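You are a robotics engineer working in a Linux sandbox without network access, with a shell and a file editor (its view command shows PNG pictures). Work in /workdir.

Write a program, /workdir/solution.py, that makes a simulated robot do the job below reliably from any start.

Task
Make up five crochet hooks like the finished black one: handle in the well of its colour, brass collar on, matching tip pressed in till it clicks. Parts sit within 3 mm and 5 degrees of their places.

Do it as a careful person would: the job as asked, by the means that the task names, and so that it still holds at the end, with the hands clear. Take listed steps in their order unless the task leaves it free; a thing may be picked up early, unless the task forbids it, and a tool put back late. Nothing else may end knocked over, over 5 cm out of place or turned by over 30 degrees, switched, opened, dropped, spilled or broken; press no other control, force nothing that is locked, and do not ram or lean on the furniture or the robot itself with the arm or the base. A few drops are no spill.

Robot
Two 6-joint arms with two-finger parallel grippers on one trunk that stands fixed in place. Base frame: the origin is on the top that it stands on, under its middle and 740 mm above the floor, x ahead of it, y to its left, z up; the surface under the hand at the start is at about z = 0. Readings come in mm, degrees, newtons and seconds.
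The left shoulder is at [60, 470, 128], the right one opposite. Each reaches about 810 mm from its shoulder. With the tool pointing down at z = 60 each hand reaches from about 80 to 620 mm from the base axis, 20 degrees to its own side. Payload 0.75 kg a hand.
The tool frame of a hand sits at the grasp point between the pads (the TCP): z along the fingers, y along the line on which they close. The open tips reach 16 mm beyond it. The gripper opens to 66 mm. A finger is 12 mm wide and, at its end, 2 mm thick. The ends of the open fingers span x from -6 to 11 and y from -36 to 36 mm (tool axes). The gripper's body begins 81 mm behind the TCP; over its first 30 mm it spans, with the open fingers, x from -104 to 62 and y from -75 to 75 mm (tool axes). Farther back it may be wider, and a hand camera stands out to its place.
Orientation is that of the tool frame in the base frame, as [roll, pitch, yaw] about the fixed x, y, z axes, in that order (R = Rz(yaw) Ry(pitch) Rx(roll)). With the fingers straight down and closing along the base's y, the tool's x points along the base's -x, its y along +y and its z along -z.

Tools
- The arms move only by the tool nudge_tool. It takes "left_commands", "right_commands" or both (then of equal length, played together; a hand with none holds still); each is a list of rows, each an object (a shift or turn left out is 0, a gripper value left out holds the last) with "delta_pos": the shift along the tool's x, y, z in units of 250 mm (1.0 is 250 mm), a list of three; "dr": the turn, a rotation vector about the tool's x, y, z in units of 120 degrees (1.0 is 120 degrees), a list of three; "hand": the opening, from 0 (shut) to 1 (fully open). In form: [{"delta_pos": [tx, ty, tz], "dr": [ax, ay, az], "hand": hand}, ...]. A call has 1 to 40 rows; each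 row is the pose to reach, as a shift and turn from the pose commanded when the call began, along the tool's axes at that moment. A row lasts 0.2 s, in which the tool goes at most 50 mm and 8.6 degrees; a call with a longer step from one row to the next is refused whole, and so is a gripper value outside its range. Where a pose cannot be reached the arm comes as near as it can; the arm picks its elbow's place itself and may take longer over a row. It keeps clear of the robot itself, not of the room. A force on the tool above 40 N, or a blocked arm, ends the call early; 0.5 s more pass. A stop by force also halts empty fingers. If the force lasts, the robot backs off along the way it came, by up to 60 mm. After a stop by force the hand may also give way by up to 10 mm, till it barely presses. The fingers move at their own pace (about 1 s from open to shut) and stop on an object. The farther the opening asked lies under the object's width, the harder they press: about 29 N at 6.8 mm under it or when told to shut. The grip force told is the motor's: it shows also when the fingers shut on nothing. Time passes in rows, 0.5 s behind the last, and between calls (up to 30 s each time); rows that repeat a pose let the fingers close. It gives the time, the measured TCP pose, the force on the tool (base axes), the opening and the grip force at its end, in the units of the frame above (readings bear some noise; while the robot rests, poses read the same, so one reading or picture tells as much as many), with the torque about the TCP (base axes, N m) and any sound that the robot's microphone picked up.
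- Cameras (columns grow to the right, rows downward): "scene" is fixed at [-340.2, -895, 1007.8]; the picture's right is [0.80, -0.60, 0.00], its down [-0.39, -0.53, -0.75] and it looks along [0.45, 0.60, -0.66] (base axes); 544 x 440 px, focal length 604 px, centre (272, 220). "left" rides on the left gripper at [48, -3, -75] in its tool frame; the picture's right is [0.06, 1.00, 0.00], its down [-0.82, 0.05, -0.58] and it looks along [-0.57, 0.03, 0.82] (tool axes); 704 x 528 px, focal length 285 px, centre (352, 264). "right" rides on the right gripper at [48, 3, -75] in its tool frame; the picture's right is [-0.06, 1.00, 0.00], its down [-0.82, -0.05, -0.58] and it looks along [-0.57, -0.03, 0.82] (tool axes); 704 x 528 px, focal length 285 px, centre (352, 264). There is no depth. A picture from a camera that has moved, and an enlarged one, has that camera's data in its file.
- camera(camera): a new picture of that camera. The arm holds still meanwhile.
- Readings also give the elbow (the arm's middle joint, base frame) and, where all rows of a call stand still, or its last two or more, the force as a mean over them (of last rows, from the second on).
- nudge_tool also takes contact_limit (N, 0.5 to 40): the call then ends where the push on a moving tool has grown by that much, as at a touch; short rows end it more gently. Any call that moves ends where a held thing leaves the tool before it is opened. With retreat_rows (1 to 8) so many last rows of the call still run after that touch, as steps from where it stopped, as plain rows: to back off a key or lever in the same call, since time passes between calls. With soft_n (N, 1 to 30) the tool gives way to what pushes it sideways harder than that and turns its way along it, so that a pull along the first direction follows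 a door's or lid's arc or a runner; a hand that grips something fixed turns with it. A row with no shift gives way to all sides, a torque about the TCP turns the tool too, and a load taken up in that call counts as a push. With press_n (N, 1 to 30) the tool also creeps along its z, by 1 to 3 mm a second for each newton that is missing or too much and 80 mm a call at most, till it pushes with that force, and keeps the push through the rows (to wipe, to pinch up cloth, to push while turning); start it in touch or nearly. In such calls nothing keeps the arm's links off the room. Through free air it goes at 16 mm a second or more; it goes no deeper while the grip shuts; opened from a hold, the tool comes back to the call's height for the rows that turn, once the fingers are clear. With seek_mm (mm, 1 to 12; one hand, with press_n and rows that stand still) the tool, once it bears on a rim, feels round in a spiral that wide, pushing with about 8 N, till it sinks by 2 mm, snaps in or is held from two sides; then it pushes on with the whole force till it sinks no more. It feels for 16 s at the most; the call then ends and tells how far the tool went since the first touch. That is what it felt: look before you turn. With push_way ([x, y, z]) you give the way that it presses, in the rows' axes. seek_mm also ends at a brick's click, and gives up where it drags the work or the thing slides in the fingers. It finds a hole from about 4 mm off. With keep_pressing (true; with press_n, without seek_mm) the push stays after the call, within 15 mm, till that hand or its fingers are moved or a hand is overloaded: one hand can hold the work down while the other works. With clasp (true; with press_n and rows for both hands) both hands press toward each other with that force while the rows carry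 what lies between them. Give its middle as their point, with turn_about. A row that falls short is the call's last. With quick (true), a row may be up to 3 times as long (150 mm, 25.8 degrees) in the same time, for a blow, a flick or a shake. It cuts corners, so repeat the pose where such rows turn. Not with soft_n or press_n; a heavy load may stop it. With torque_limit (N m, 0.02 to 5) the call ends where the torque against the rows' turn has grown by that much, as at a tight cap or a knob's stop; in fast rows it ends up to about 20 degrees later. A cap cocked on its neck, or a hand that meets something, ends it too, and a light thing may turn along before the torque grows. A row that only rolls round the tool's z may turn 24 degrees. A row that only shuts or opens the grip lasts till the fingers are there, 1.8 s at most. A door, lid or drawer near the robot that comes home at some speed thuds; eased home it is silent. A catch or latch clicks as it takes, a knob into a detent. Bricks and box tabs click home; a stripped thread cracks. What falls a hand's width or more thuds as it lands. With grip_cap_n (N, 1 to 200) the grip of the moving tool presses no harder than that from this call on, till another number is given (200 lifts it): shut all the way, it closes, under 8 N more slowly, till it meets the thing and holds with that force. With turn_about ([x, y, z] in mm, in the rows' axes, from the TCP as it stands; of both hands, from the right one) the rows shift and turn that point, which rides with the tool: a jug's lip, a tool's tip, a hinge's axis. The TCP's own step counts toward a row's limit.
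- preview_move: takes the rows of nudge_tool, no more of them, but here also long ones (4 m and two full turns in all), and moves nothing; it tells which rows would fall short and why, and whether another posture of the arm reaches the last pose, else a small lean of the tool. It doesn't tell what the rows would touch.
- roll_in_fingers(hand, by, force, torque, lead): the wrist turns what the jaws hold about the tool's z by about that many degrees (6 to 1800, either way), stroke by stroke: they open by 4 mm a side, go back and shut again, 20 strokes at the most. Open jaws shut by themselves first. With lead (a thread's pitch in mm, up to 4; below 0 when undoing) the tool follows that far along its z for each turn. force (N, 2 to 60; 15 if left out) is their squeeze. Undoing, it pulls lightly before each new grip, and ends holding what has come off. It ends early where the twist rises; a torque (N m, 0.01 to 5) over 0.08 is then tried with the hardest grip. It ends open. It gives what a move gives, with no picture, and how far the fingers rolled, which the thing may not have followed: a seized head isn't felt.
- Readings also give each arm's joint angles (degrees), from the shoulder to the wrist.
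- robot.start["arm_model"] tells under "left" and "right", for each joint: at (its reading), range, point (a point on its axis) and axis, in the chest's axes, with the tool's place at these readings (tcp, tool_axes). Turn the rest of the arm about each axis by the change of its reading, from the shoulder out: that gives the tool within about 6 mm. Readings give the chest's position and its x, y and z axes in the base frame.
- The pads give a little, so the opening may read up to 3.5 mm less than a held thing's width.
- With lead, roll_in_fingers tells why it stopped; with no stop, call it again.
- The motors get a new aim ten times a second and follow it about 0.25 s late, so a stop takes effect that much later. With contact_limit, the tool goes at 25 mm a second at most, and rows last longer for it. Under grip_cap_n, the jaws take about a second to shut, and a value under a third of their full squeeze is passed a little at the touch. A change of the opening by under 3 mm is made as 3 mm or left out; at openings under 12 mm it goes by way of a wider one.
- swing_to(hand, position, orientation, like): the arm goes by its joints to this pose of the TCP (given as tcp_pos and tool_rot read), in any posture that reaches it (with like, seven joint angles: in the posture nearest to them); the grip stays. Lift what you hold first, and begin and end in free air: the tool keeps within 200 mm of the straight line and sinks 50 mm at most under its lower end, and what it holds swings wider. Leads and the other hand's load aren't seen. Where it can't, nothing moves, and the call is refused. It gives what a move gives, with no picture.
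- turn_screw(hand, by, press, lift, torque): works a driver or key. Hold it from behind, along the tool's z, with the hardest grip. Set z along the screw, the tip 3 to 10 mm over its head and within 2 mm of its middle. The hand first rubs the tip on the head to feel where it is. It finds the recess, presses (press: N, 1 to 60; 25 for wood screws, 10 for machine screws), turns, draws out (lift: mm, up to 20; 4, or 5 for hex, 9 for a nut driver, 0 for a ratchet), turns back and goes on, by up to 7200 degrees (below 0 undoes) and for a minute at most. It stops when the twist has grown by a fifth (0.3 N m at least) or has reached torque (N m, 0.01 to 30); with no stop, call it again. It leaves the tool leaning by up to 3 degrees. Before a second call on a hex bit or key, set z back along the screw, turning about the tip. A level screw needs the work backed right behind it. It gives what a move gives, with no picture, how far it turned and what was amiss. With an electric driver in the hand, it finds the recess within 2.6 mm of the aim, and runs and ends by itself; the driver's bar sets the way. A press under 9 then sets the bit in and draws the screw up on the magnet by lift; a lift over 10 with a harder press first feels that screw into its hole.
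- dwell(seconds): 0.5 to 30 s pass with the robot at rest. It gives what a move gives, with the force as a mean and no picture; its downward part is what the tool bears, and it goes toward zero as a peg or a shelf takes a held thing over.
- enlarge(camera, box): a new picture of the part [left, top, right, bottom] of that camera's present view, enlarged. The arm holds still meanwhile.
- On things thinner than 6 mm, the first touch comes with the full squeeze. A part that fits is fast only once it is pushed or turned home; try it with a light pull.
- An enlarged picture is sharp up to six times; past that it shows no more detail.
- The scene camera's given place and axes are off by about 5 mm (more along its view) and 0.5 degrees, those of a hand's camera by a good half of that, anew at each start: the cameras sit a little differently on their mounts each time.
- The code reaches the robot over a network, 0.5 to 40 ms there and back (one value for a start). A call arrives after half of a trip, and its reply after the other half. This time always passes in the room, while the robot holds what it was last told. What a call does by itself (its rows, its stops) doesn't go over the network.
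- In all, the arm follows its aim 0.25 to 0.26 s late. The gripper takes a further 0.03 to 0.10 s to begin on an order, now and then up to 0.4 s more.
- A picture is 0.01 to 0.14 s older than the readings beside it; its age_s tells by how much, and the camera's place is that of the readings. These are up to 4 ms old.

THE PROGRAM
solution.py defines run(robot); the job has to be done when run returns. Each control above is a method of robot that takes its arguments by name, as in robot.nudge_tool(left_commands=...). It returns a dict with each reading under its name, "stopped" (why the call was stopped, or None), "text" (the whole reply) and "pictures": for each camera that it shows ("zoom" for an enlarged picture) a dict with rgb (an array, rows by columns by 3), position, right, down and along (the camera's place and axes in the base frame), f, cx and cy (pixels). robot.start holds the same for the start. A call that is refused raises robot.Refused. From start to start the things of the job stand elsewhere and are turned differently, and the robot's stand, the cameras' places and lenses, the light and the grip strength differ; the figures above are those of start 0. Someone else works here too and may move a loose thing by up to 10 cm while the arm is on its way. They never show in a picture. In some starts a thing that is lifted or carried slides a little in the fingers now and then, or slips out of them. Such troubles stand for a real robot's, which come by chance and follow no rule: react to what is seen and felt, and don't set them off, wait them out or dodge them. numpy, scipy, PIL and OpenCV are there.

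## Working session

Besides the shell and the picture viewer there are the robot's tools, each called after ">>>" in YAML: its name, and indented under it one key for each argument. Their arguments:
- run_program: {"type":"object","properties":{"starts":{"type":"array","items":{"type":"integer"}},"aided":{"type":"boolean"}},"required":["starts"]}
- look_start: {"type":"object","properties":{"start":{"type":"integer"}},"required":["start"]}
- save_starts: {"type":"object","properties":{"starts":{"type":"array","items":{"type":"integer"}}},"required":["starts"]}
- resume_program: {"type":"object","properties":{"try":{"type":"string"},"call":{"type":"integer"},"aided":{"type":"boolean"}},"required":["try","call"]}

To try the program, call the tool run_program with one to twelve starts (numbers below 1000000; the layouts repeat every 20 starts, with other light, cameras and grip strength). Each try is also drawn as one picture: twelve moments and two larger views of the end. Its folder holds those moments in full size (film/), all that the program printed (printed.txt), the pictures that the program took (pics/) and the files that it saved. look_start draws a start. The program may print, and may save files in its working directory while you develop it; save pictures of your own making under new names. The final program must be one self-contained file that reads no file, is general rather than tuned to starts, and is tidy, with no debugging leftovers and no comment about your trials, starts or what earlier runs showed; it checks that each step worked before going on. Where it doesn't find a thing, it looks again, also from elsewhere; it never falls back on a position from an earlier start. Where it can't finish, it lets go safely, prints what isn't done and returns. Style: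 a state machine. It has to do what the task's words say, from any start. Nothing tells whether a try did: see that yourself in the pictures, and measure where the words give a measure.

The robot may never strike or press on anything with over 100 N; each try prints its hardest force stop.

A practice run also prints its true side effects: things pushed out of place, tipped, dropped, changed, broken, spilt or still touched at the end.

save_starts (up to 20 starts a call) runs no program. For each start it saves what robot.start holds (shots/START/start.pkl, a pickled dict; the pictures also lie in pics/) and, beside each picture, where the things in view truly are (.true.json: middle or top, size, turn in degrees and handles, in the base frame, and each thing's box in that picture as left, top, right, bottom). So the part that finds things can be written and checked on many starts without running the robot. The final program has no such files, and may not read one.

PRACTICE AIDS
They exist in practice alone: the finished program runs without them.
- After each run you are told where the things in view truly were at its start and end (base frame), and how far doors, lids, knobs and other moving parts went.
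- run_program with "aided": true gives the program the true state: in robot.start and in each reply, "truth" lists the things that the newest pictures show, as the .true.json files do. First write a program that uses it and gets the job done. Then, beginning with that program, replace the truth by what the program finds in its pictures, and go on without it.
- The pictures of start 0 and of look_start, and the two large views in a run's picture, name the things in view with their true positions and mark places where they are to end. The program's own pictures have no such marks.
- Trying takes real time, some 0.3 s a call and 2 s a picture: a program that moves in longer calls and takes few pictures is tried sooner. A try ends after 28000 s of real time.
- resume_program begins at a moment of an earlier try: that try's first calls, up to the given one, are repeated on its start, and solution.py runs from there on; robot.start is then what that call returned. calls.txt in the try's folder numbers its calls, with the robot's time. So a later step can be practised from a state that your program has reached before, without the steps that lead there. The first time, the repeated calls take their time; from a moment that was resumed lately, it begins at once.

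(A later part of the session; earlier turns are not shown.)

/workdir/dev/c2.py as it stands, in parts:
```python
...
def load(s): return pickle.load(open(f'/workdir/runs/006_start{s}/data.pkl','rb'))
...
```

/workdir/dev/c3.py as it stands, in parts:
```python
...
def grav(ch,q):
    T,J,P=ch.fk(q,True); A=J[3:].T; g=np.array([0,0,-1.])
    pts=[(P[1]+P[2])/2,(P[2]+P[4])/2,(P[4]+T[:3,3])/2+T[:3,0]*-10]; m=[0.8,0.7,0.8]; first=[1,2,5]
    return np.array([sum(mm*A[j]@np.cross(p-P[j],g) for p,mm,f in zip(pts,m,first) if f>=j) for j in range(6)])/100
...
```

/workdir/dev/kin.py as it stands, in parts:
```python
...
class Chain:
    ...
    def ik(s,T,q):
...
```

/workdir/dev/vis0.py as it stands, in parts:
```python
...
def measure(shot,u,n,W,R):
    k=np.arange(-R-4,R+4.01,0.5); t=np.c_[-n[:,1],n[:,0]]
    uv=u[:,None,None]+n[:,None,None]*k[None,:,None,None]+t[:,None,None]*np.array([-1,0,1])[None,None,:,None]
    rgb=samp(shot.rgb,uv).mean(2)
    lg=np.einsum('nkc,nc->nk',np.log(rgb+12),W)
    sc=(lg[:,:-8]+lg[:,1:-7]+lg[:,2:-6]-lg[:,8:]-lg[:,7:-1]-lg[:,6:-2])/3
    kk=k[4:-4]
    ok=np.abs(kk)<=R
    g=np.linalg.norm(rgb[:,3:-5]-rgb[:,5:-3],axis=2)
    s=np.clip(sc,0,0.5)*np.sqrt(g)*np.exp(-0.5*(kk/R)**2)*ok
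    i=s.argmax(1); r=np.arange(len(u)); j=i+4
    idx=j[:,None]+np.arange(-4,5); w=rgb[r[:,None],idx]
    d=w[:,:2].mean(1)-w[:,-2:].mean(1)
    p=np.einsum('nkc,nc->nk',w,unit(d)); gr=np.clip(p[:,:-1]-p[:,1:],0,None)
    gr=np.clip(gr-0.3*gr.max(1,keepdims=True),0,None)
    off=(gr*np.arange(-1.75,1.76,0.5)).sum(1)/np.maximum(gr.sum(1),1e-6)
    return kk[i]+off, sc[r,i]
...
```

View /tmp/a.png

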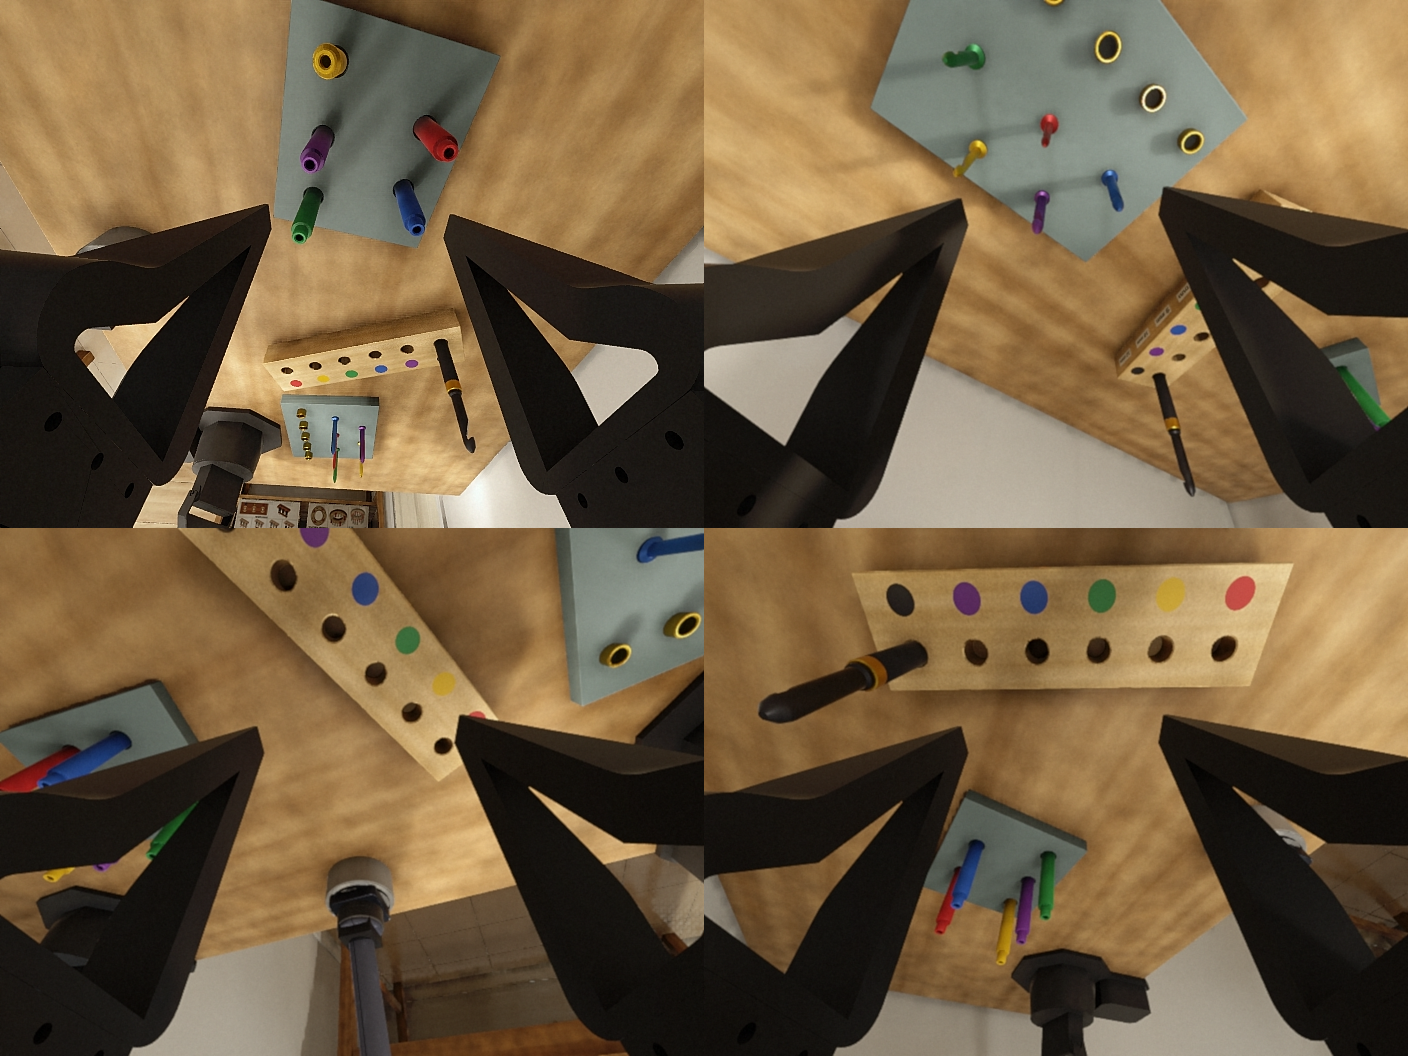

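```bash
cd /workdir; python3 - <<'E'
import pickle,numpy as np
for s in (0,7):
  st=pickle.load(open(f'shots/{s}/start.pkl','rb'))
  for side in('left','right'):
    print(s,side,st['arm_model'][side] if s==0 else (st['arm_model'][side]['point'][:2],st['arm_model'][side]['axis'][:2]))
  print(st['chest position'],st['chest axes'])
print(list(st))
import glob
for s in range(20):
  st=pickle.load(open(f'shots/{s}/start.pkl','rb'))
  print(s,st['chest position'],st['chest axes'][0],st['left_tcp_pos'],st['right_tcp_pos'],st['pictures']['left']['f'],st['pictures']['scene']['position'])
E
```

```text
0 left {'at': [55.99, 45.79, 0.0, 18.39, 0.04, 116.7, 55.94], 'range': [[-175.0, 175.0], [-104.0, 70.0], [0.0, 0.0], [2.0, 178.0], [-175.0, 175.0], [-105.0, 126.0], [-175.0, 175.0]], 'point': [[60.0, 470.0, -48.0], [60.0, 470.0, 0.0], [60.0, 470.0, 0.0], [203.5, 257.3, 166.5], [304.2, 108.1, 253.6], [354.6, 33.5, 297.2], [353.6, 34.8, 192.5]], 'axis': [[0.0, 0.0, -1.0], [0.8289, 0.5594, 0.0], [0.0, 0.0, 0.0], [0.8289, 0.5594, 0.0], [-0.5036, 0.7461, -0.4356], [0.829, 0.5592, -0.0006], [0.009, -0.0124, 0.9999]], 'slides': [False, False, False, False, False, False, False], 'tcp': [352.9, 36.0, 97.5], 'tool_axes': [[-1.0, 0.0002, 0.0082], [0.0003, 0.9999, 0.0124], [-0.0082, 0.0124, -0.9999]]}
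0 right {'at': [30.59, -9.28, 0.0, 85.8, 0.04, 103.97, 30.47], 'range': [[-175.0, 175.0], [-104.0, 70.0], [0.0, 0.0], [2.0, 178.0], [-175.0, 175.0], [-105.0, 126.0], [-175.0, 175.0]], 'point': [[60.0, -470.0, -48.0], [60.0, -470.0, 0.0], [60.0, -470.0, 0.0], [69.0, -464.7, 305.7], [236.4, -365.7, 352.3], [320.1, -316.3, 375.7], [319.3, -316.6, 270.9]], 'axis': [[0.0, 0.0, 1.0], [-0.5089, 0.8609, 0.0], [0.0, 0.0, 0.0], [-0.5089, 0.8609, 0.0], [0.8371, 0.4948, 0.2331], [-0.509, 0.8608, 0.0007], [-0.0076, -0.0037, -1.0]], 'slides': [False, False, False, False, False, False, False], 'tcp': [318.7, -317.0, 175.9], 'tool_axes': [[-1.0, -0.0014, 0.0068], [-0.0015, 1.0, -0.0037], [-0.0068, -0.0037, -1.0]]}
[-0.3, 0.1, 128.1] [[1.0, 0.0004, 0.0], [-0.0004, 1.0, 0.0], [0.0, 0.0, 1.0]]
7 left ([[60.0, 470.0, -48.0], [60.0, 470.0, 0.0]], [[0.0, 0.0, -1.0], [0.002, 1.0, 0.0]])
7 right ([[60.0, -470.0, -48.0], [60.0, -470.0, 0.0]], [[0.0, 0.0, 1.0], [-0.1086, 0.9941, 0.0]])
[0.2, -0.1, 128.1] [[1.0, 0.0004, 0.0], [-0.0004, 1.0, 0.0], [0.0, 0.0, 1.0]]
['stopped', 'text', 'time', 'left_tcp_pos', 'left_tool_rot', 'left_wrist_force', 'left_ft_torque', 'left_grip_width', 'left_grasp_force', 'left_joint angles', 'left_elbow', 'right_tcp_pos', 'right_tool_rot', 'right_wrist_force', 'right_ft_torque', 'right_grip_width', 'right_grasp_force', 'right_joint angles', 'right_elbow', 'chest position', 'chest axes', 'pictures', 'arm_model']
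0 [-0.3, 0.1, 128.1] [1.0, 0.0004, 0.0] [352.8, 36.1, 225.5] [318.9, -316.9, 303.9] 285.3 [-340.2 -895.  1007.8]
1 [0.1, -0.0, 128.0] [1.0, 0.0, 0.0] [397.0, 470.9, 302.9] [287.9, -303.7, 307.2] 285.3 [ -173.  -1043.8   938. ]
2 [-0.0, -0.1, 128.1] [1.0, 0.0004, 0.0] [395.6, 469.6, 204.6] [323.6, -493.5, 344.8] 285.3 [ 560.8 -696.1  809. ]
3 [-0.1, 0.1, 128.0] [1.0, 0.0004, 0.0] [395.2, 470.2, 204.9] [296.0, -411.4, 330.1] 285.3 [ 169.9 -967.3  485.5]
4 [0.0, -0.0, 128.0] [1.0, 0.0004, 0.0] [396.6, 469.8, 281.8] [258.7, -393.3, 287.1] 285.3 [  -60.6 -1049.3  1027.7]
5 [-0.0, -0.0, 127.9] [1.0, 0.0004, 0.0] [396.3, 470.0, 273.1] [273.7, -392.9, 278.8] 285.3 [ 567.6 -993.4  529.9]
6 [-0.0, -0.0, 128.0] [1.0, 0.0, 0.0] [395.9, 470.6, 204.5] [271.6, -318.5, 352.3] 285.3 [ -66.3 -776.   866.3]
7 [0.2, -0.1, 128.1] [1.0, 0.0004, 0.0] [396.2, 469.7, 291.7] [332.9, -440.5, 295.9] 285.3 [ 270.  -935.   537.2]
8 [0.1, -0.0, 127.9] [1.0, 0.0004, 0.0] [395.0, 470.6, 204.0] [291.6, -384.2, 315.5] 285.3 [ 522.2 -832.   658.7]
9 [-0.1, -0.0, 128.2] [1.0, 0.0004, 0.0] [395.1, 470.1, 205.0] [316.9, -438.7, 335.9] 285.3 [  288.2 -1352.4   517.7]
10 [0.0, 0.1, 128.0] [1.0, 0.0004, 0.0] [397.0, 471.1, 291.7] [311.7, -369.1, 294.8] 285.3 [  251.9 -1279.9   885.5]
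11 [-0.1, 0.1, 128.0] [1.0, 0.0004, 0.0] [395.1, 470.0, 204.5] [302.4, -381.1, 315.8] 285.3 [ 624.  -889.2  541.8]
12 [-0.1, 0.1, 128.1] [1.0, 0.0004, 0.0] [290.4, 6.9, 225.9] [372.7, -435.8, 305.0] 285.3 [ -17.2 -962.   325.7]
13 [-0.1, -0.2, 128.1] [1.0, 0.0004, 0.0] [395.9, 469.8, 204.9] [275.3, -350.1, 341.9] 285.3 [  271.3 -1265.4   693.6]
14 [-0.1, 0.1, 128.1] [1.0, 0.0004, 0.0] [395.7, 469.6, 204.9] [299.9, -292.3, 334.0] 285.3 [ 121.9 -825.9  696.8]
15 [-0.1, 0.0, 128.1] [1.0, 0.0004, 0.0] [396.6, 471.1, 278.6] [344.4, -292.1, 282.3] 285.3 [ 626.4 -862.9  501.9]
16 [-0.1, -0.0, 128.0] [1.0, 0.0, 0.0] [290.7, -1.1, 228.1] [335.4, -422.3, 340.2] 285.3 [ 112.9 -984.8  363.9]
17 [-0.0, -0.1, 128.1] [1.0, 0.0004, 0.0] [289.6, 15.0, 225.4] [313.5, -317.9, 325.0] 285.3 [ 502.7 -862.2  641.3]
18 [0.1, 0.2, 127.8] [1.0, 0.0004, 0.0] [395.7, 470.6, 204.3] [310.6, -423.4, 347.0] 285.3 [ -77.6 -975.5  342.6]
19 [-0.0, 0.1, 127.9] [1.0, 0.0004, 0.0] [396.5, 470.4, 269.3] [290.3, -354.1, 273.6] 285.3 [ 558.2 -916.9  710.2]
```

```bash
cd /workdir/dev; python3 c3.py 2>&1 | grep -v '^S' | head -12; python3 - <<'E'
import sys; sys.path.insert(0,'/workdir/dev')
from c3 import *
for s in (4,10):
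    d=pickle.load(open(f'../runs/007_start{s}/data.pkl','rb')); ch=Chain(d['start'],'right'); prev=None
    print(s)
    for k,(tag,q,T,ja,F,t) in enumerate(d['D']):
        qr=ch.ik(T,q)
        if k%67 in (7,17,37,48,49,50,51,52,53,54,55): print(tag,np.degrees(qr-q).round(2),grav(ch,q).round(2)[1:5])
E
```

```text
1 left off [-0.76 -0.21  0.13  1.48  0.2   1.61] mount [-1.6 -0.9 -5.7] [ 0.13 -0.31 -0.24] comp [ 0.   -0.01 -0.09  0.39  0.18 -0.  ] rms [0.59 0.34 0.6  0.25 0.51 0.26]
1 right off [ 1.   -0.9   1.11 -0.7  -1.89 -2.04] mount [-1.7  2.9  1.7] [-0.38 -0.28 -0.22] comp [ 0.    0.08 -0.08  0.14  0.04 -0.  ] rms [0.55 0.82 0.65 1.49 0.54 0.41]
2 left off [ 1.69 -1.31  0.66 -1.68 -3.8  -0.06] mount [-0.8 -0.3 -3.5] [-0.16  0.22  0.17] comp [-0.    0.11  0.1   0.8   0.06 -0.  ] rms [1.11 1.57 1.09 0.86 0.68 0.4 ]
2 right off [ 0.71  0.25 -3.11 -1.32  0.24 -0.86] mount [-0.4  0.4  0.9] [0.21 0.18 0.11] comp [-0.    0.12  0.69 -0.   -0.13  0.  ] rms [1.36 1.28 0.86 2.16 1.48 0.25]
9 left off [ 0.94  0.49 -0.68 -3.08  0.32 -1.35] mount [ 3.1 -0.6  9.9] [0.05 0.15 0.1 ] comp [-0.   -0.03  0.15 -0.13 -0.12 -0.  ] rms [0.28 0.45 0.27 0.42 0.29 0.29]
9 right off [ 0.75  1.41 -0.84 -2.28  1.56 -1.15] mount [1.9 1.9 4.1] [0.09 0.11 0.04] comp [ 0.   -0.07 -0.03 -0.51 -0.21  0.  ] rms [0.57 0.57 0.63 1.   0.74 0.09]
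4
still [ 0.2   0.    0.02 -0.34  0.23  0.39] [ 4.98  3.53 -0.01  0.08]
ramp [ 0.02 -0.09 -0.26 -0.35 -0.02  0.29] [ 5.14  3.46 -0.03  0.02]
ramp [ 0.24  1.86  0.24 -0.21  0.45  0.31] [4.81 3.58 0.   0.14]
ramp [ 0.08 -0.21 -0.42 -0.47 -0.16 -0.03] [ 4.98  3.53 -0.01  0.08]
z25 [ 0.15 -0.14  0.43 -0.51 -0.27  0.1 ] [ 4.99  3.51 -0.01  0.08]
z12 [ 0.06  0.14 -0.56 -0.41  0.45 -0.07] [ 4.99  3.52 -0.01  0.08]
z6 [ 0.11  0.12 -0.24 -0.43  0.26 -0.01] [ 4.98  3.53 -0.01  0.08]
z3 [ 0.11  0.16 -0.26 -0.43  0.23 -0.  ] [ 4.98  3.53 -0.01  0.08]
z0 [ 0.12  0.2  -0.37 -0.43  0.3   0.01] [ 4.98  3.53 -0.01  0.08]
z-3 [ 0.13  0.24 -0.4  -0.44  0.38  0.03] [ 4.98  3.53 -0.01  0.08]
z25 [ 0.15 -0.05  0.44 -0.45 -0.17  0.01] [ 4.99  3.51 -0.01  0.08]
still [ 0.03  0.48 -0.5  -0.42  0.21 -0.18] [ 7.55  3.41 -0.    0.08]
ramp [-0.05  0.42 -0.49 -0.36  0.47 -0.02] [ 7.7   3.4  -0.02  0.02]
ramp [ 0.25  3.08 -0.5  -0.21  0.66  0.01] [7.4  3.42 0.01 0.14]
ramp [ 0.02  0.27 -0.33 -0.62  0.14  0.05] [ 7.55  3.41 -0.    0.08]
z25 [ 0.08  1.33 -2.36 -0.34  1.32  0.14] [ 7.66  3.26 -0.    0.08]
z12 [ 0.05  3.15 -1.42 -0.31  0.96  0.15] [ 7.59  3.35 -0.    0.08]
z6 [ 0.04  3.19 -1.66 -0.3   1.16  0.15] [ 7.57  3.39 -0.    0.08]
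z3 [ 0.07  2.92 -1.01 -0.3   0.78  0.19] [ 7.56  3.4  -0.    0.08]
z0 [ 0.06  2.99 -1.16 -0.3   0.86  0.18] [ 7.55  3.41 -0.    0.08]
z-3 [ 0.02  3.21 -1.8  -0.3   1.19  0.15] [ 7.55  3.42 -0.    0.08]
z25 [ 0.08  0.94 -1.5  -0.34  0.95  0.14] [ 7.66  3.26 -0.    0.08]
10
still [-0.08 -0.5   0.8  -0.43 -0.17  0.02] [ 4.98  3.53 -0.01  0.08]
ramp [ 0.18 -0.15 -0.36 -0.55 -0.08 -0.06] [ 5.14  3.46 -0.03  0.02]
ramp [ 0.19  1.56  0.16 -0.25  0.51  0.17] [4.81 3.58 0.   0.14]
ramp [-0.04 -0.26 -0.29 -0.48 -0.23  0.16] [ 4.98  3.53 -0.01  0.08]
z25 [ 0.05 -0.23  0.48 -0.41 -0.22  0.21] [ 4.99  3.51 -0.01  0.08]
z12 [ 0.04 -0.03 -0.57 -0.45  0.22  0.21] [ 4.98  3.52 -0.01  0.08]
z6 [ 0.    0.07 -0.69 -0.36  0.35  0.19] [ 4.98  3.53 -0.01  0.08]
z3 [ 0.06  0.18 -0.76 -0.46  0.3   0.24] [ 4.98  3.53 -0.01  0.08]
z0 [ 0.11  0.14 -0.23 -0.39  0.03  0.3 ] [ 4.98  3.53 -0.01  0.08]
z-3 [ 0.13  0.11 -0.31 -0.39  0.14  0.33] [ 4.98  3.53 -0.01  0.08]
z25 [ 0.18 -0.16  0.69 -0.44 -0.29  0.34] [ 4.99  3.51 -0.01  0.08]
still [ 0.11  0.55 -0.52 -0.31  0.05  0.13] [ 7.55  3.41 -0.    0.08]
ramp [ 0.12  0.52 -0.46 -0.57  0.24 -0.21] [ 7.69  3.4  -0.02  0.02]
ramp [ 0.32  2.31 -0.64 -0.46  0.27  0.23] [7.39 3.42 0.01 0.14]
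ramp [-0.11  0.21 -0.48 -0.62  0.15 -0.17] [ 7.55  3.41 -0.    0.08]
z25 [ 0.05 -0.36  1.06 -0.65 -0.62  0.01] [ 7.65  3.26 -0.    0.08]
z12 [ 0.05  2.54 -0.99 -0.6   0.33 -0.04] [ 7.59  3.35 -0.    0.08]
z6 [ 0.03  2.19 -0.59 -0.59  0.28 -0.04] [ 7.57  3.39 -0.    0.08]
z3 [ 0.1   2.37 -1.16 -0.58  0.48  0.04] [ 7.56  3.4  -0.    0.08]
z0 [ 0.09  2.36 -0.84 -0.58  0.37  0.04] [ 7.55  3.41 -0.    0.08]
z-3 [ 0.11  2.34 -0.79 -0.58  0.23  0.07] [ 7.54  3.43 -0.    0.08]
z25 [ 0.11  0.09  0.02 -0.55 -0.03 -0.  ] [ 7.65  3.26 -0.    0.08]
```

```bash
cd /workdir; python3 - <<'E'
import pickle,numpy as np,json,glob
np.set_printoptions(linewidth=200,suppress=True)
LAY={}
for s in range(20):
    T={}
    for f in glob.glob(f'shots/{s}/pics/*.true.json'):
        j=json.load(open(f)); j=j['things'] if isinstance(j,dict) and 'things' in j else j
        for t in j: T[t['name'],tuple(t['centre'])]=t
    T=list(T.values())
    H=np.array([t['centre'][:2] for t in T if t['name']=='hook handle']); st=[t for t in T if t['name']=='hook stand']
    if not st or len(H)<5: print(s,len(H),len(st)); 
    if not st: continue
    st=st[0]; a=np.radians(st['yaw']); R=np.array([[np.cos(a),-np.sin(a)],[np.sin(a),np.cos(a)]])
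    W=np.array([st['centre'][:2]+R@[-120+48*k,12] for k in range(5)])
    dl=lambda P:np.linalg.norm(P-[60,470],axis=1).round().astype(int); dr=lambda P:np.linalg.norm(P-[60,-470],axis=1).round().astype(int)
    print(s,'H:R',np.sort(dr(H)) if len(H) else '','L',np.sort(dl(H))[-1:] if len(H) else '','W:L',dl(W),'R',dr(W),st['centre'][:2],st['yaw'])
    LAY[s]=T
pickle.dump(LAY,open('dev/lay.pkl','wb'))
E
```

```text
0 H:R [637 686 696 744 756] L [434] W:L [448 468 492 519 549] R [506 507 513 523 536] [258.0, -5.0] -11.0
1 H:R [613 661 672 719 732] L [423] W:L [651 643 639 639 642] R [331 368 407 447 489] [309.0, -131.0] 23.0
2 H:R [643 697 714 751 765] L [441] W:L [744 705 668 633 599] R [388 376 370 370 377] [255.0, -142.0] 149.0
3 H:R [635 688 708 742 759] L [456] W:L [683 678 677 680 686] R [446 404 364 326 291] [245.0, -170.0] -161.0
4 4 1
4 H:R [596 656 693 716] L [443] W:L [647 665 686 709 735] R [322 334 352 375 403] [287.0, -200.0] -10.0
5 H:R [556 594 615 653 676] L [518] W:L [875 837 800 765 730] R [387 359 335 316 304] [321.0, -259.0] 151.0
6 H:R [526 574 609 624 653] L [535] W:L [767 759 753 751 752] R [402 359 317 277 241] [261.0, -242.0] -167.0
7 H:R [590 641 667 694 715] L [466] W:L [709 674 641 610 582] R [488 466 447 433 424] [309.0, -94.0] 163.0
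8 H:R [627 672 686 731 746] L [447] W:L [769 736 704 675 648] R [470 441 416 395 379] [330.0, -154.0] 165.0
9 H:R [595 647 654 704 713] L [473] W:L [628 640 655 673 694] R [504 457 409 363 316] [275.0, -146.0] -138.0
10 H:R [498 556 559 614 614] L [508] W:L [788 758 730 704 681] R [431 400 372 348 330] [305.0, -193.0] 167.0
11 H:R [623 681 682 738 739] L [462] W:L [748 705 663 622 582] R [500 485 475 469 469] [360.0, -91.0] 148.0
12 H:R [613 668 672 725 731] L [449] W:L [544 583 624 666 708] R [550 507 465 424 386] [317.0, -115.0] -95.0
13 H:R [636 692 700 749 754] L [465] W:L [590 610 632 658 686] R [519 471 423 375 328] [270.0, -129.0] -128.0
14 H:R [625 681 694 736 747] L [464] W:L [615 608 604 603 607] R [377 415 455 496 539] [327.0, -84.0] 26.0
15 H:R [632 690 691 746 748] L [458] W:L [534 545 559 577 599] R [433 449 470 495 522] [293.0, -60.0] 2.0
16 H:R [616 666 693 718 741] L [465] W:L [665 646 630 618 609] R [559 520 483 448 416] [329.0, -80.0] -169.0
17 H:R [642 697 710 753 763] L [460] W:L [751 724 699 677 657] R [510 475 441 411 384] [347.0, -143.0] 177.0
18 H:R [589 644 655 701 708] L [434] W:L [645 657 671 689 710] R [323 341 364 392 423] [289.0, -182.0] -2.0
19 H:R [563 616 636 670 686] L [496] W:L [656 684 714 746 779] R [497 451 405 360 316] [325.0, -200.0] -116.0
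```

```bash
mkdir -p /workdir/src; cd /workdir/src
cat > 10_geometry.py <<'E'
"""Make up five crochet hooks: handle into its well, collar on, tip pressed home.

The hand cameras measure everything against edge models of the stand, the two boards and the
parts. The same pictures keep a calibration of each arm up to date. Lengths are in mm, angles in
radians unless a name or a comment says degrees.
"""
import itertools

import cv2
import numpy as np
from scipy.spatial import ConvexHull

UP = np.array([0.0, 0.0, 1.0])
DEG = np.pi / 180


class Trouble(Exception):
    """A step did not work out; the state machine decides how to go on."""


# ---------------------------------------------------------------- geometry

def norm(v):
    return np.linalg.norm(v, axis=-1)


def unit(v):
    v = np.asarray(v, float)
    return v / np.maximum(norm(v), 1e-9)[..., None]


def rotation(vector):
    return cv2.Rodrigues(np.array(vector, float))[0]


def rotation_vector(R):
    return cv2.Rodrigues(np.ascontiguousarray(R, float))[0].ravel()


def spin(axis, angle):
    """Rotation matrices about the x, y or z axis (0, 1, 2), for one angle or many."""
    R = np.zeros(np.shape(angle) + (3, 3))
    i, j = (axis + 1) % 3, (axis + 2) % 3
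    R[..., axis, axis] = 1
    R[..., i, i] = R[..., j, j] = np.cos(angle)
    R[..., j, i] = np.sin(angle)
    R[..., i, j] = -np.sin(angle)
    return R


def pose(R=np.eye(3), p=(0, 0, 0)):
    T = np.eye(4)
    T[:3, :3], T[:3, 3] = R, p
    return T


def inverse(T):
    return pose(T[:3, :3].T, -T[:3, :3].T @ T[:3, 3])


def twist(x):
    return pose(rotation(x[3:]), x[:3])


def shifted(T, by):
    return pose(T[:3, :3], T[:3, 3] + by)


def carry(T, points):
    return np.asarray(points, float) @ T[:3, :3].T + T[:3, 3]


def pointing(heading, lean=0.0):
    """The tool's axes with the fingers down, leaning forward along the heading."""
    return spin(2, heading) @ spin(1, np.pi - lean)


def bearing(v):
    return np.arctan2(v[1], v[0])


def angle_between(a, b):
    return np.arccos(np.clip(unit(a) @ unit(b), -1, 1))


def aligning(a, b):
    """The smallest rotation that takes direction a to direction b."""
    return rotation(unit(np.cross(a, b) + [1e-12, 0, 0]) * angle_between(a, b))


def grid(half_x, half_y, step):
    """Level shifts that cover a rectangle."""
    xs, ys = (np.arange(-int(h / step), int(h / step) + 1) * step for h in (half_x, half_y))
    return np.stack(np.meshgrid(xs, ys, [0.0]), -1).reshape(-1, 3)

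E
cat > 20_arm.py <<'E'

# ---------------------------------------------------------------- the arms

class Chain:
    """Kinematics of one arm: waist, shoulder, elbow, forearm roll, wrist pitch, tool roll."""

    LOW = np.array([-165, -70, 20, -150, 12, -168]) * DEG
    HIGH = np.array([165, 76, 155, 150, 120, 168]) * DEG

    def __init__(self, start, side):
        model = start["arm_model"][side]
        points = np.array([model["point"][i] for i in (1, 3, 5)] + [model["tcp"]])
        self.shoulder = points[0] + start["chest position"]
        self.upper, self.fore, self.hand = norm(np.diff(points, axis=0))

    def links(self, q):
        """Forearm axes, tool axes, elbow, wrist and TCP, for one posture or many."""
        waist = spin(2, q[..., 0])
        forearm = waist @ spin(1, q[..., 1] + q[..., 2]) @ spin(2, q[..., 3])
        tool = forearm @ spin(1, q[..., 4]) @ spin(2, q[..., 5])
        elbow = self.shoulder + self.upper * (waist @ spin(1, q[..., 1]))[..., 2]
        wrist = elbow + self.fore * forearm[..., 2]
        return forearm, tool, elbow, wrist, wrist + self.hand * tool[..., 2]

    def forward(self, q):
        _, tool, _, _, tcp = self.links(q)
        return pose(tool, tcp)

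    def solve(self, T):
        d = T[:3, 3] - self.hand * T[:3, 2] - self.shoulder
        cosine = (d @ d - self.upper ** 2 - self.fore ** 2) / (2 * self.upper * self.fore)
        elbow = np.arccos(np.clip(cosine, -1, 1))
        shoulder = np.arctan2(norm(d[:2]), d[2]) - np.arctan2(
            self.fore * np.sin(elbow), self.upper + self.fore * np.cos(elbow))
        R = (spin(2, bearing(d)) @ spin(1, shoulder + elbow)).T @ T[:3, :3]
        return np.array([bearing(d), shoulder, elbow, np.arctan2(R[1, 2], R[0, 2]),
                         np.arccos(np.clip(R[2, 2], -1, 1)), np.arctan2(R[2, 1], -R[2, 0])])

    def slack(self, q):
        """How far the posture is inside the joints' working range."""
        return min((q - self.LOW).min(), (self.HIGH - q).min())

    def jacobian(self, q):
        """The TCP's twist per joint, and each joint's share of the arm's weight."""
        forearm, tool, elbow, wrist, tcp = self.links(q)
        level = spin(2, q[0])[:, 1]
        axes = np.array([UP, level, level, forearm[:, 2], forearm[:, 1], tool[:, 2]])
        pivots = np.array([self.shoulder, self.shoulder, elbow, wrist, wrist, wrist])
        masses = ((0.8, (self.shoulder + elbow) / 2, 2), (0.7, (elbow + wrist) / 2, 3),
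                  (0.8, (wrist + tcp) / 2 - 10 * tool[:, 0], 5))
        load = sum(mass * (np.cross(UP, centre - pivots) * axes).sum(1) * (np.arange(6) < joints)
                   for mass, centre, joints in masses) / 100
        return np.vstack([np.cross(axes, tcp - pivots).T, axes.T]), load


class Friction:
    """Learns how far each joint comes to rest from its command, by the way it last moved."""

    def __init__(self):
        self.value = np.tile([0.0, 1.0], (6, 1))
        self.cover = np.tile(np.diag([(0.3 * DEG) ** 2, 0.25 ** 2]), (6, 1, 1))

    @staticmethod
    def terms(load, way):
        half = np.array([0.13, 0.175 * abs(load[1]), 0.45, 0.17, 0.32, 0.25]) * DEG
        return np.stack([np.ones(6), half * (np.array([0, 1, 0, 0, 0, 0]) - way)], 1)

    def lag(self, load, way):
        return (self.terms(load, way) * self.value).sum(1)

    def learn(self, load, way, lag, pushed):
        for j, h in enumerate(self.terms(load, way)):
            if pushed[j]:
                self.cover[j] += np.diag([(0.1 * DEG) ** 2, 0.03 ** 2])
                gain = self.cover[j] @ h / (h @ self.cover[j] @ h + (0.12 * DEG) ** 2)
                self.value[j] += gain * (lag[j] - h @ self.value[j])
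                self.value[j, 1] = np.clip(self.value[j, 1], 0.4, 2.0)
                self.cover[j] -= np.outer(gain, h @ self.cover[j])


class Belief:
    """Mean and covariance of the arms' calibration and of the fixtures' places."""

    def __init__(self):
        self.mean, self.cover = np.zeros(0), np.zeros((0, 0))

    def add(self, spread):
        slots = len(self.mean) + np.arange(len(spread))
        self.mean = np.r_[self.mean, np.zeros(len(spread))]
        self.cover = np.pad(self.cover, (0, len(spread)))
        self.loosen(slots, spread)
        return slots

    def loosen(self, slots, spread):
        self.cover[slots, slots] += np.square(spread)

    def fade(self, slots, keep, spread):
        self.mean[slots] *= keep
        self.cover[slots] *= keep
        self.cover[:, slots] *= keep
        self.loosen(slots, np.sqrt(1 - keep ** 2) * spread)


class Arm:
    """One arm: its readings, where its fingers truly are, and moves that allow for friction."""

    FULL_OPENING = 66.0
    LOCAL_ERROR = np.array([0.9, 0.9, 0.9, 0.005, 0.005, 0.005])

    def __init__(self, robot, side, belief):
        self.robot, self.side, self.belief = robot, side, belief
        self.chain, self.friction = Chain(robot.start, side), Friction()
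        self.offsets = belief.add([0.03] * 6)
        self.sags = belief.add([1e-5, 0.002, 0.004, 0.007, 0.004, 1e-5])
        self.tool = belief.add([1.0, 1.0, 1.0, 0.006, 0.006, 0.006])
        self.local = belief.add(self.LOCAL_ERROR)
        self.q = self.held = None
        self.take(robot.start)
        self.aim = self.chain.forward(self.q)
        self.way = np.zeros(6)
        self.read_mount = inverse(self.aim) @ camera_pose(robot.start["pictures"][side])
        self.mount = self.read_mount

    def take(self, reply):
        roll, pitch, yaw = np.array(reply[self.side + "_tool_rot"]) * DEG
        self.reply = reply
        self.opening = float(reply[self.side + "_grip_width"])
        self.force = np.array(reply[self.side + "_wrist_force"], float)
        self.read(pose(spin(2, yaw) @ spin(1, pitch) @ spin(0, roll), reply[self.side + "_tcp_pos"]))

    def read(self, T):
        q = self.chain.solve(T)
        if self.q is not None:
            way = norm(self.chain.forward(self.q)[:3, 3] - T[:3, 3]) + 150 * norm(q - self.q)
            self.belief.fade(self.local, np.exp(-way / 250), self.LOCAL_ERROR)
        self.q = q

    def bend(self, q, mean):
        return mean[self.offsets] + mean[self.sags] * self.chain.jacobian(q)[1]

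    def place(self, mean=None):
        """Where the fingers truly are."""
        mean = self.belief.mean if mean is None else mean
        return (self.chain.forward(self.q + self.bend(self.q, mean))
                @ twist(mean[self.tool] + mean[self.local]))

    def sensitivity(self, mean):
        """The fingers' twist, in base axes, per value of the belief."""
        jacobian, load = self.chain.jacobian(self.q)
        H = np.zeros((6, len(mean)))
        H[:, self.offsets], H[:, self.sags] = jacobian, jacobian * load
        H[:, self.tool] = H[:, self.local] = np.kron(np.eye(2), self.place(mean)[:3, :3])
        return H

    def posture(self, T):
        """The joint readings at which the fingers truly are at T."""
        mean = self.belief.mean
        q = self.chain.solve(T @ inverse(twist(mean[self.tool] + mean[self.local])))
        return q - self.bend(q - mean[self.offsets], mean)

    def send(self, aims, opening=None, **options):
        """Play tool poses as rows. Returns False if the call ended early."""
        for first in range(0, len(aims), 20):
            rows = []
            for T in aims[first:first + 20]:
                step = inverse(self.aim) @ T
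                rows.append({"delta_pos": (step[:3, 3] / 250).tolist(),
                             "dr": (rotation_vector(step[:3, :3]) / (120 * DEG)).tolist()})
                if opening is not None:
                    rows[-1]["hand"] = opening / self.FULL_OPENING
            self.take(self.robot.nudge_tool(**{self.side + "_commands": rows}, **options))
            self.aim = T
            if self.reply["stopped"] or "out of reach" in self.reply["text"]:
                return False
        return True

    def follow(self, postures, pace=32.0, rest=2, opening=None, learn=True, **options):
        """Go through postures (as read), at most `pace` mm a row, taking up the joints' play."""
        aims, q, command = [], self.q, self.chain.solve(self.aim)
        for goal in postures:
            pushed = np.abs(goal - q) > 0.03 * DEG
            self.way = np.where(pushed, np.sign(goal - q), self.way)
            for point, speed in ((q, 40.0), (goal, pace)):
                load = self.chain.jacobian(point)[1]
                wanted = np.where(pushed, point - self.friction.lag(load, self.way), command)
                aims += self.between(command, wanted, speed, point is goal)
                command = wanted
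            q = goal
        aims += [self.chain.forward(command)] * (rest + (not aims))
        done = self.send(aims, opening, **options)
        if done and learn:
            self.friction.learn(load, self.way, self.q - command, pushed)
        return done

    def between(self, a, b, pace, eased):
        """Rows from one commanded posture to the next; long stretches start and end gently."""
        _, tool, _, _, tcp = self.chain.links(np.linspace(a, b, 9))
        turns = [norm(rotation_vector(R.T @ S)) for R, S in zip(tool, tool[1:])]
        rows = 8 * max(norm(np.diff(tcp, axis=0)).max() / pace, max(turns) / (7 * DEG))
        if rows < 0.005:
            return []
        speeds = np.ones(int(np.ceil(rows)))
        if eased and rows > 1.5:
            speeds = np.r_[0.3, 0.6, speeds[1:], 0.6, 0.3]
        return [self.chain.forward(a + (b - a) * s) for s in np.cumsum(speeds) / speeds.sum()]

    def slide(self, T, pace=10.0, **options):
        """Move the fingers to T along a straight line."""
        here = self.place()
        turn = rotation_vector(T[:3, :3] @ here[:3, :3].T)
        shift = T[:3, 3] - here[:3, 3]
        count = int(norm(shift) / 15) + 1
        postures = [self.posture(pose(rotation(turn * s) @ here[:3, :3], here[:3, 3] + shift * s))
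                    for s in np.arange(1, count + 1) / count]
        if min(self.chain.slack(q) for q in postures) < min(-4 * DEG, self.chain.slack(self.q)):
            raise Trouble("out of reach")
        return self.follow(postures, pace, **options)

    def grip(self, opening, rows=3, **options):
        return self.send([self.aim] * rows, opening, **options)

    def balls(self, q, opening, held=None):
        """Spheres (centres per posture, radii) around the hand, what it holds, and the arm."""
        hand = [(0, y, -95, 22) for y in (-58, -35, -12, 12, 35, 58)]
        hand += [(44, 0, -90, 21), (-48, 0, -115, 25), (-90, 0, -118, 29), (0, 0, -135, 40),
                 (0, 0, -180, 40)]
        for x, out, z, radius in ((3, 1.5, 11, 5), (2, 3.5, 1, 8), (1, 7, -14, 12), (-9, 13, -36, 13),
                                  (6, 13, -36, 13), (-14, 15, -57, 15), (14, 15, -57, 15)):
            hand += [(x, side * (opening / 2 + out), z, radius) for side in (-1, 1)]
        hand = np.array(hand + ([] if held is None else list(held)), float)
        _, tool, elbow, wrist, tcp = self.chain.links(q + self.bend(q[0], self.belief.mean))
        along = np.linspace(0, 1, 6)[:, None]
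        centres = [tcp[:, None] + hand[:, :3] @ tool.transpose(0, 2, 1),
                   elbow[:, None] + along * (wrist - elbow)[:, None],
                   self.chain.shoulder + along * (elbow - self.chain.shoulder)[:, None]]
        return np.concatenate(centres, 1), np.r_[hand[:, 3], [42] * 6, [55] * 6]

E
cat > 30_vision.py <<'E'

# ---------------------------------------------------------------- edges and pictures
# An edge model is an array with one row per edge point: its place, the edge's direction, the
# way out of the shape, and weights of the log colour that is higher inside than outside.

COLOURS = ("red", "yellow", "green", "blue", "purple")
CONTRAST = {"red": (1, -0.6, -0.4), "yellow": (0.4, 0.5, -0.9), "green": (-0.8, 0.8, 0),
            "blue": (-0.8, 0, 0.8), "purple": (0.1, -0.8, 0.7), "brass": (0.8, 0.4, -1.0),
            "black": (-0.4, -0.3, -0.3), "grey": (-0.8, 0.1, 0.7), "light": (0.2, 0.4, 0.5)}


def edge_points(points, along, out, colour):
    return np.hstack(np.broadcast_arrays(points, along, out, np.array(CONTRAST[colour], float)))


def line_edge(a, b, out, count, colour):
    a, b = np.array(a, float), np.array(b, float)
    return edge_points(a + (b - a) * (np.arange(count)[:, None] + 0.5) / count, unit(b - a), out, colour)


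def ring_edge(centre, radius, count, colour):
    R = spin(2, (np.arange(count) + 0.5) * 2 * np.pi / count)
    return edge_points(centre + radius * R[..., 0], R[..., 1], R[..., 0], colour)


def carry_edges(T, edges):
    R = T[:3, :3].T
    return np.hstack([carry(T, edges[:, :3]), edges[:, 3:6] @ R, edges[:, 6:9] @ R, edges[:, 9:]])


def camera_pose(picture):
    axes = np.array([picture["right"], picture["down"], picture["along"]], float).T
    return pose(rotation(rotation_vector(axes)), picture["position"])


def finger_edges(opening):
    edges = []
    for side in (-1, 1):
        near, far = (np.array([x, side * opening / 2, 15.5]) for x in (7.7, -1.9))
        back, inner = np.array([0.211, side * 0.4, -1]), np.array([-0.321, side * 0.08, -1])
        corner = near + [0, side * 3.0, 0]
        edges += [line_edge(near - [1.4, 0, 0], far + [1.4, 0, 0], [0, -side, 0], 8, "black"),
                  line_edge(corner + 2 * back, corner + 26 * back, [1, 0, 1], 12, "black"),
                  line_edge(far + 2 * inner, far + 22 * inner, [0, -side, 0], 12, "black")]
    return np.vstack(edges)


def finger_hulls(opening):
    """Each finger as a convex body: rows of a face's normal and offset, in the tool frame."""
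    slices = ((15.5, -1.9, 7.7, 0, 3), (-40, -22, 20, 4, 26), (-55, -29, 29, 5, 30), (-77, -29, 29, 5, 30))
    return [ConvexHull([(x, side * (opening / 2 + y), z) for z, x0, x1, y0, y1 in slices
                        for x in (x0, x1) for y in (y0, y1)]).equations for side in (-1, 1)]


def sample(image, pixels, blend=cv2.INTER_LINEAR):
    flat = pixels.astype(np.float32).reshape(len(pixels), -1, 2)
    values = cv2.remap(image, flat, None, blend, borderMode=cv2.BORDER_CONSTANT, borderValue=[np.nan] * 3)
    return values.reshape(pixels.shape[:-1] + (3,))


class Shot:
    """A picture with the best guess of its camera's pose."""

    def __init__(self, picture, T, mount=None, opening=0.0):
        self.rgb = np.asarray(picture["rgb"], np.float32)
        self.size = np.array(self.rgb.shape[1::-1])
        self.focal, self.centre = picture["f"], np.array([picture["cx"], picture["cy"]]) - 0.5
        self.T = T
        self.fingers = [] if mount is None else [faces @ mount for faces in finger_hulls(opening)]
        self.tones = None

    @property
    def eye(self):
        return self.T[:3, 3]

    def local(self, points):
        return (points - self.eye) @ self.T[:3, :3]

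    def project(self, local):
        return self.centre + self.focal * local[..., :2] / np.maximum(local[..., 2:], 1)

    def pixel(self, points):
        return self.project(self.local(points))

    def behind_fingers(self, local):
        hidden = np.zeros(len(local), bool)
        for faces in self.fingers:
            slope = local @ faces[:, :3].T
            cut = (1.2 - faces[:, 3]) / np.where(np.abs(slope) < 1e-9, 1e-9, slope)
            hidden |= np.where(slope < 0, cut, 0).max(1) < np.minimum(np.where(slope < 0, 1, cut).min(1), 1)
        return hidden

    def sees(self, points):
        local = self.local(points)
        pixels = self.project(local)
        return ((local[:, 2] > 20) & (pixels > 5).all(1) & (pixels < self.size - 6).all(1)
                & ~self.behind_fingers(local))

    def match(self, edges, reach):
        """Look for each edge along its normal, within `reach` pixels.

        Returns how far out it lies, whether it was seen, and the pixels it moves per mm.
        """
        points, local = edges[:, :3], self.local(edges[:, :3])
        pixels = self.project(local)
        along = unit(self.pixel(points + 0.05 * edges[:, 3:6]) - pixels)
        normal = along[:, ::-1] * [1, -1]
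        normal *= np.where((normal * (self.pixel(points + 0.05 * edges[:, 6:9]) - pixels)).sum(1) < 0, -1, 1)[:, None]
        gain = np.c_[normal * self.focal, -(normal * (pixels - self.centre)).sum(1)] / local[:, 2:]

        steps = np.arange(-reach - 2, reach + 2.01, 0.5)
        rgb = sample(self.rgb, pixels[:, None, None] + normal[:, None, None] * steps[:, None, None]
                     + along[:, None, None] * np.array([[-1], [0], [1]])).mean(2)
        tone = np.einsum("nkc,nc->nk", np.log(rgb + 12), edges[:, 9:])
        contrast = np.nan_to_num(tone[:, :-8] + tone[:, 1:-7] + tone[:, 2:-6]
                                 - tone[:, 8:] - tone[:, 7:-1] - tone[:, 6:-2]) / 3
        sharpness = np.nan_to_num(norm(rgb[:, 3:-5] - rgb[:, 5:-3]))
        best = (np.clip(contrast, 0, 0.5) * np.sqrt(sharpness) * np.exp(-0.5 * (steps[4:-4] / reach) ** 2)).argmax(1)
        rows = np.arange(len(edges))
        across = np.nan_to_num(rgb[rows[:, None], best[:, None] + np.arange(9)])
        drop = -np.diff(np.einsum("nkc,nc->nk", across, unit(across[:, :2].sum(1) - across[:, -2:].sum(1))))
        drop = np.clip(drop - 0.3 * drop.max(1, keepdims=True), 0, None)
        offset = steps[best + 4] + drop @ np.arange(-1.75, 1.76, 0.5) / np.maximum(drop.sum(1), 1e-6)
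        return offset, contrast[rows, best] > 0.06, gain @ self.T[:3, :3].T

    def sweep(self, edges, shifts, gap):
        """How well the edges fit the picture at each of the shifts."""
        if self.tones is None:
            self.tones = np.log(cv2.GaussianBlur(self.rgb, (0, 0), 0.8) + 12)
            cells = np.stack(np.meshgrid(*(np.arange(2, n, 4) for n in self.size)), -1)
            rays = np.concatenate([(cells - self.centre) / self.focal, np.ones_like(cells[..., :1])], -1)
            hidden = self.behind_fingers(500 * rays.reshape(-1, 3)).reshape(cells.shape[:2])
            self.tones[cv2.resize(hidden.astype(np.uint8), tuple(self.size.tolist())) > 0] = np.nan
        moves = (shifts @ self.T[:3, :3]).astype(np.float32)
        tones = []
        for side in (-gap, gap):
            local = self.local(edges[:, :3] + side * edges[:, 6:9]).astype(np.float32)
            scale = np.float32(self.focal) / np.maximum(local[:, 2:] + moves[:, 2], 1)
            pixels = np.stack([(local[:, i:i + 1] + moves[:, i]) * scale + np.float32(self.centre[i])
                               for i in (0, 1)], -1)
            tones.append(sample(self.tones, pixels, cv2.INTER_NEAREST))
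        contrast = ((tones[0] - tones[1]) @ edges[:, 9:, None].astype(np.float32))[..., 0]
        return np.clip(np.nan_to_num(contrast), -0.15, 0.3).sum(0)


def robust_step(H, offset, information, pull, reach):
    """The change that best explains the edges' offsets and a prior, and what is known after it."""
    step = np.zeros(H.shape[1])
    noise = max(0.35, reach / 5) ** 2 * max(1.0, len(H) / 30)
    for width in (reach / 2, reach / 4, reach / 4):
        weight = 1 / (1 + ((offset - H @ step) / width) ** 2) / noise
        total = information + H.T @ (H * weight[:, None])
        step = np.linalg.solve(total, H.T @ (weight * offset) + information @ pull)
    return step, total


def rigid_gain(points, gain, pivot):
    """Pixels that edges move per twist of their body about the pivot."""
    return np.hstack([gain, np.cross(points - pivot, gain)])


def calibrate_mount(picture, mount, opening):
    """Find the camera's place on the hand from the fingertips in its picture."""
    shot, edges, change = Shot(picture, mount), finger_edges(opening), np.zeros(6)
    information = np.diag(1 / np.array([8, 8, 8, 0.002, 0.002, 0.002]) ** 2)
    for reach in (16, 12, 8, 4, 2, 2):
        moved = carry_edges(twist(change), edges)
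        offset, seen, gain = shot.match(moved, reach)
        H = rigid_gain(moved[:, :3], gain, np.zeros(3))
        change = change + robust_step(H[seen], offset[seen], information, -change, reach)[0]
    return inverse(twist(change)) @ mount, np.mean(seen & (np.abs(offset) < 0.7))

E
cd /workdir; python3 - <<'E'
import pickle,numpy as np,cv2
for s,idx in ((1,(9,11)),(2,(9,11)),(9,(10,12))):
  d=pickle.load(open(f'runs/006_start{s}/data.pkl','rb'))
  print({k:v for k,v in d['D'][9]['pic'].items() if k!='rgb'}) if s==1 else 0
E
```

```text
{'position': array([ 236.8, -441.1,  277.5]), 'right': array([-6.582e-01,  7.528e-01,  5.000e-04]), 'down': array([0.6111, 0.5339, 0.5843]), 'along': array([ 0.4397,  0.385 , -0.8115]), 'f': 285.3, 'cx': 352.0, 'cy': 264.0, 'age_s': 0.078}
```

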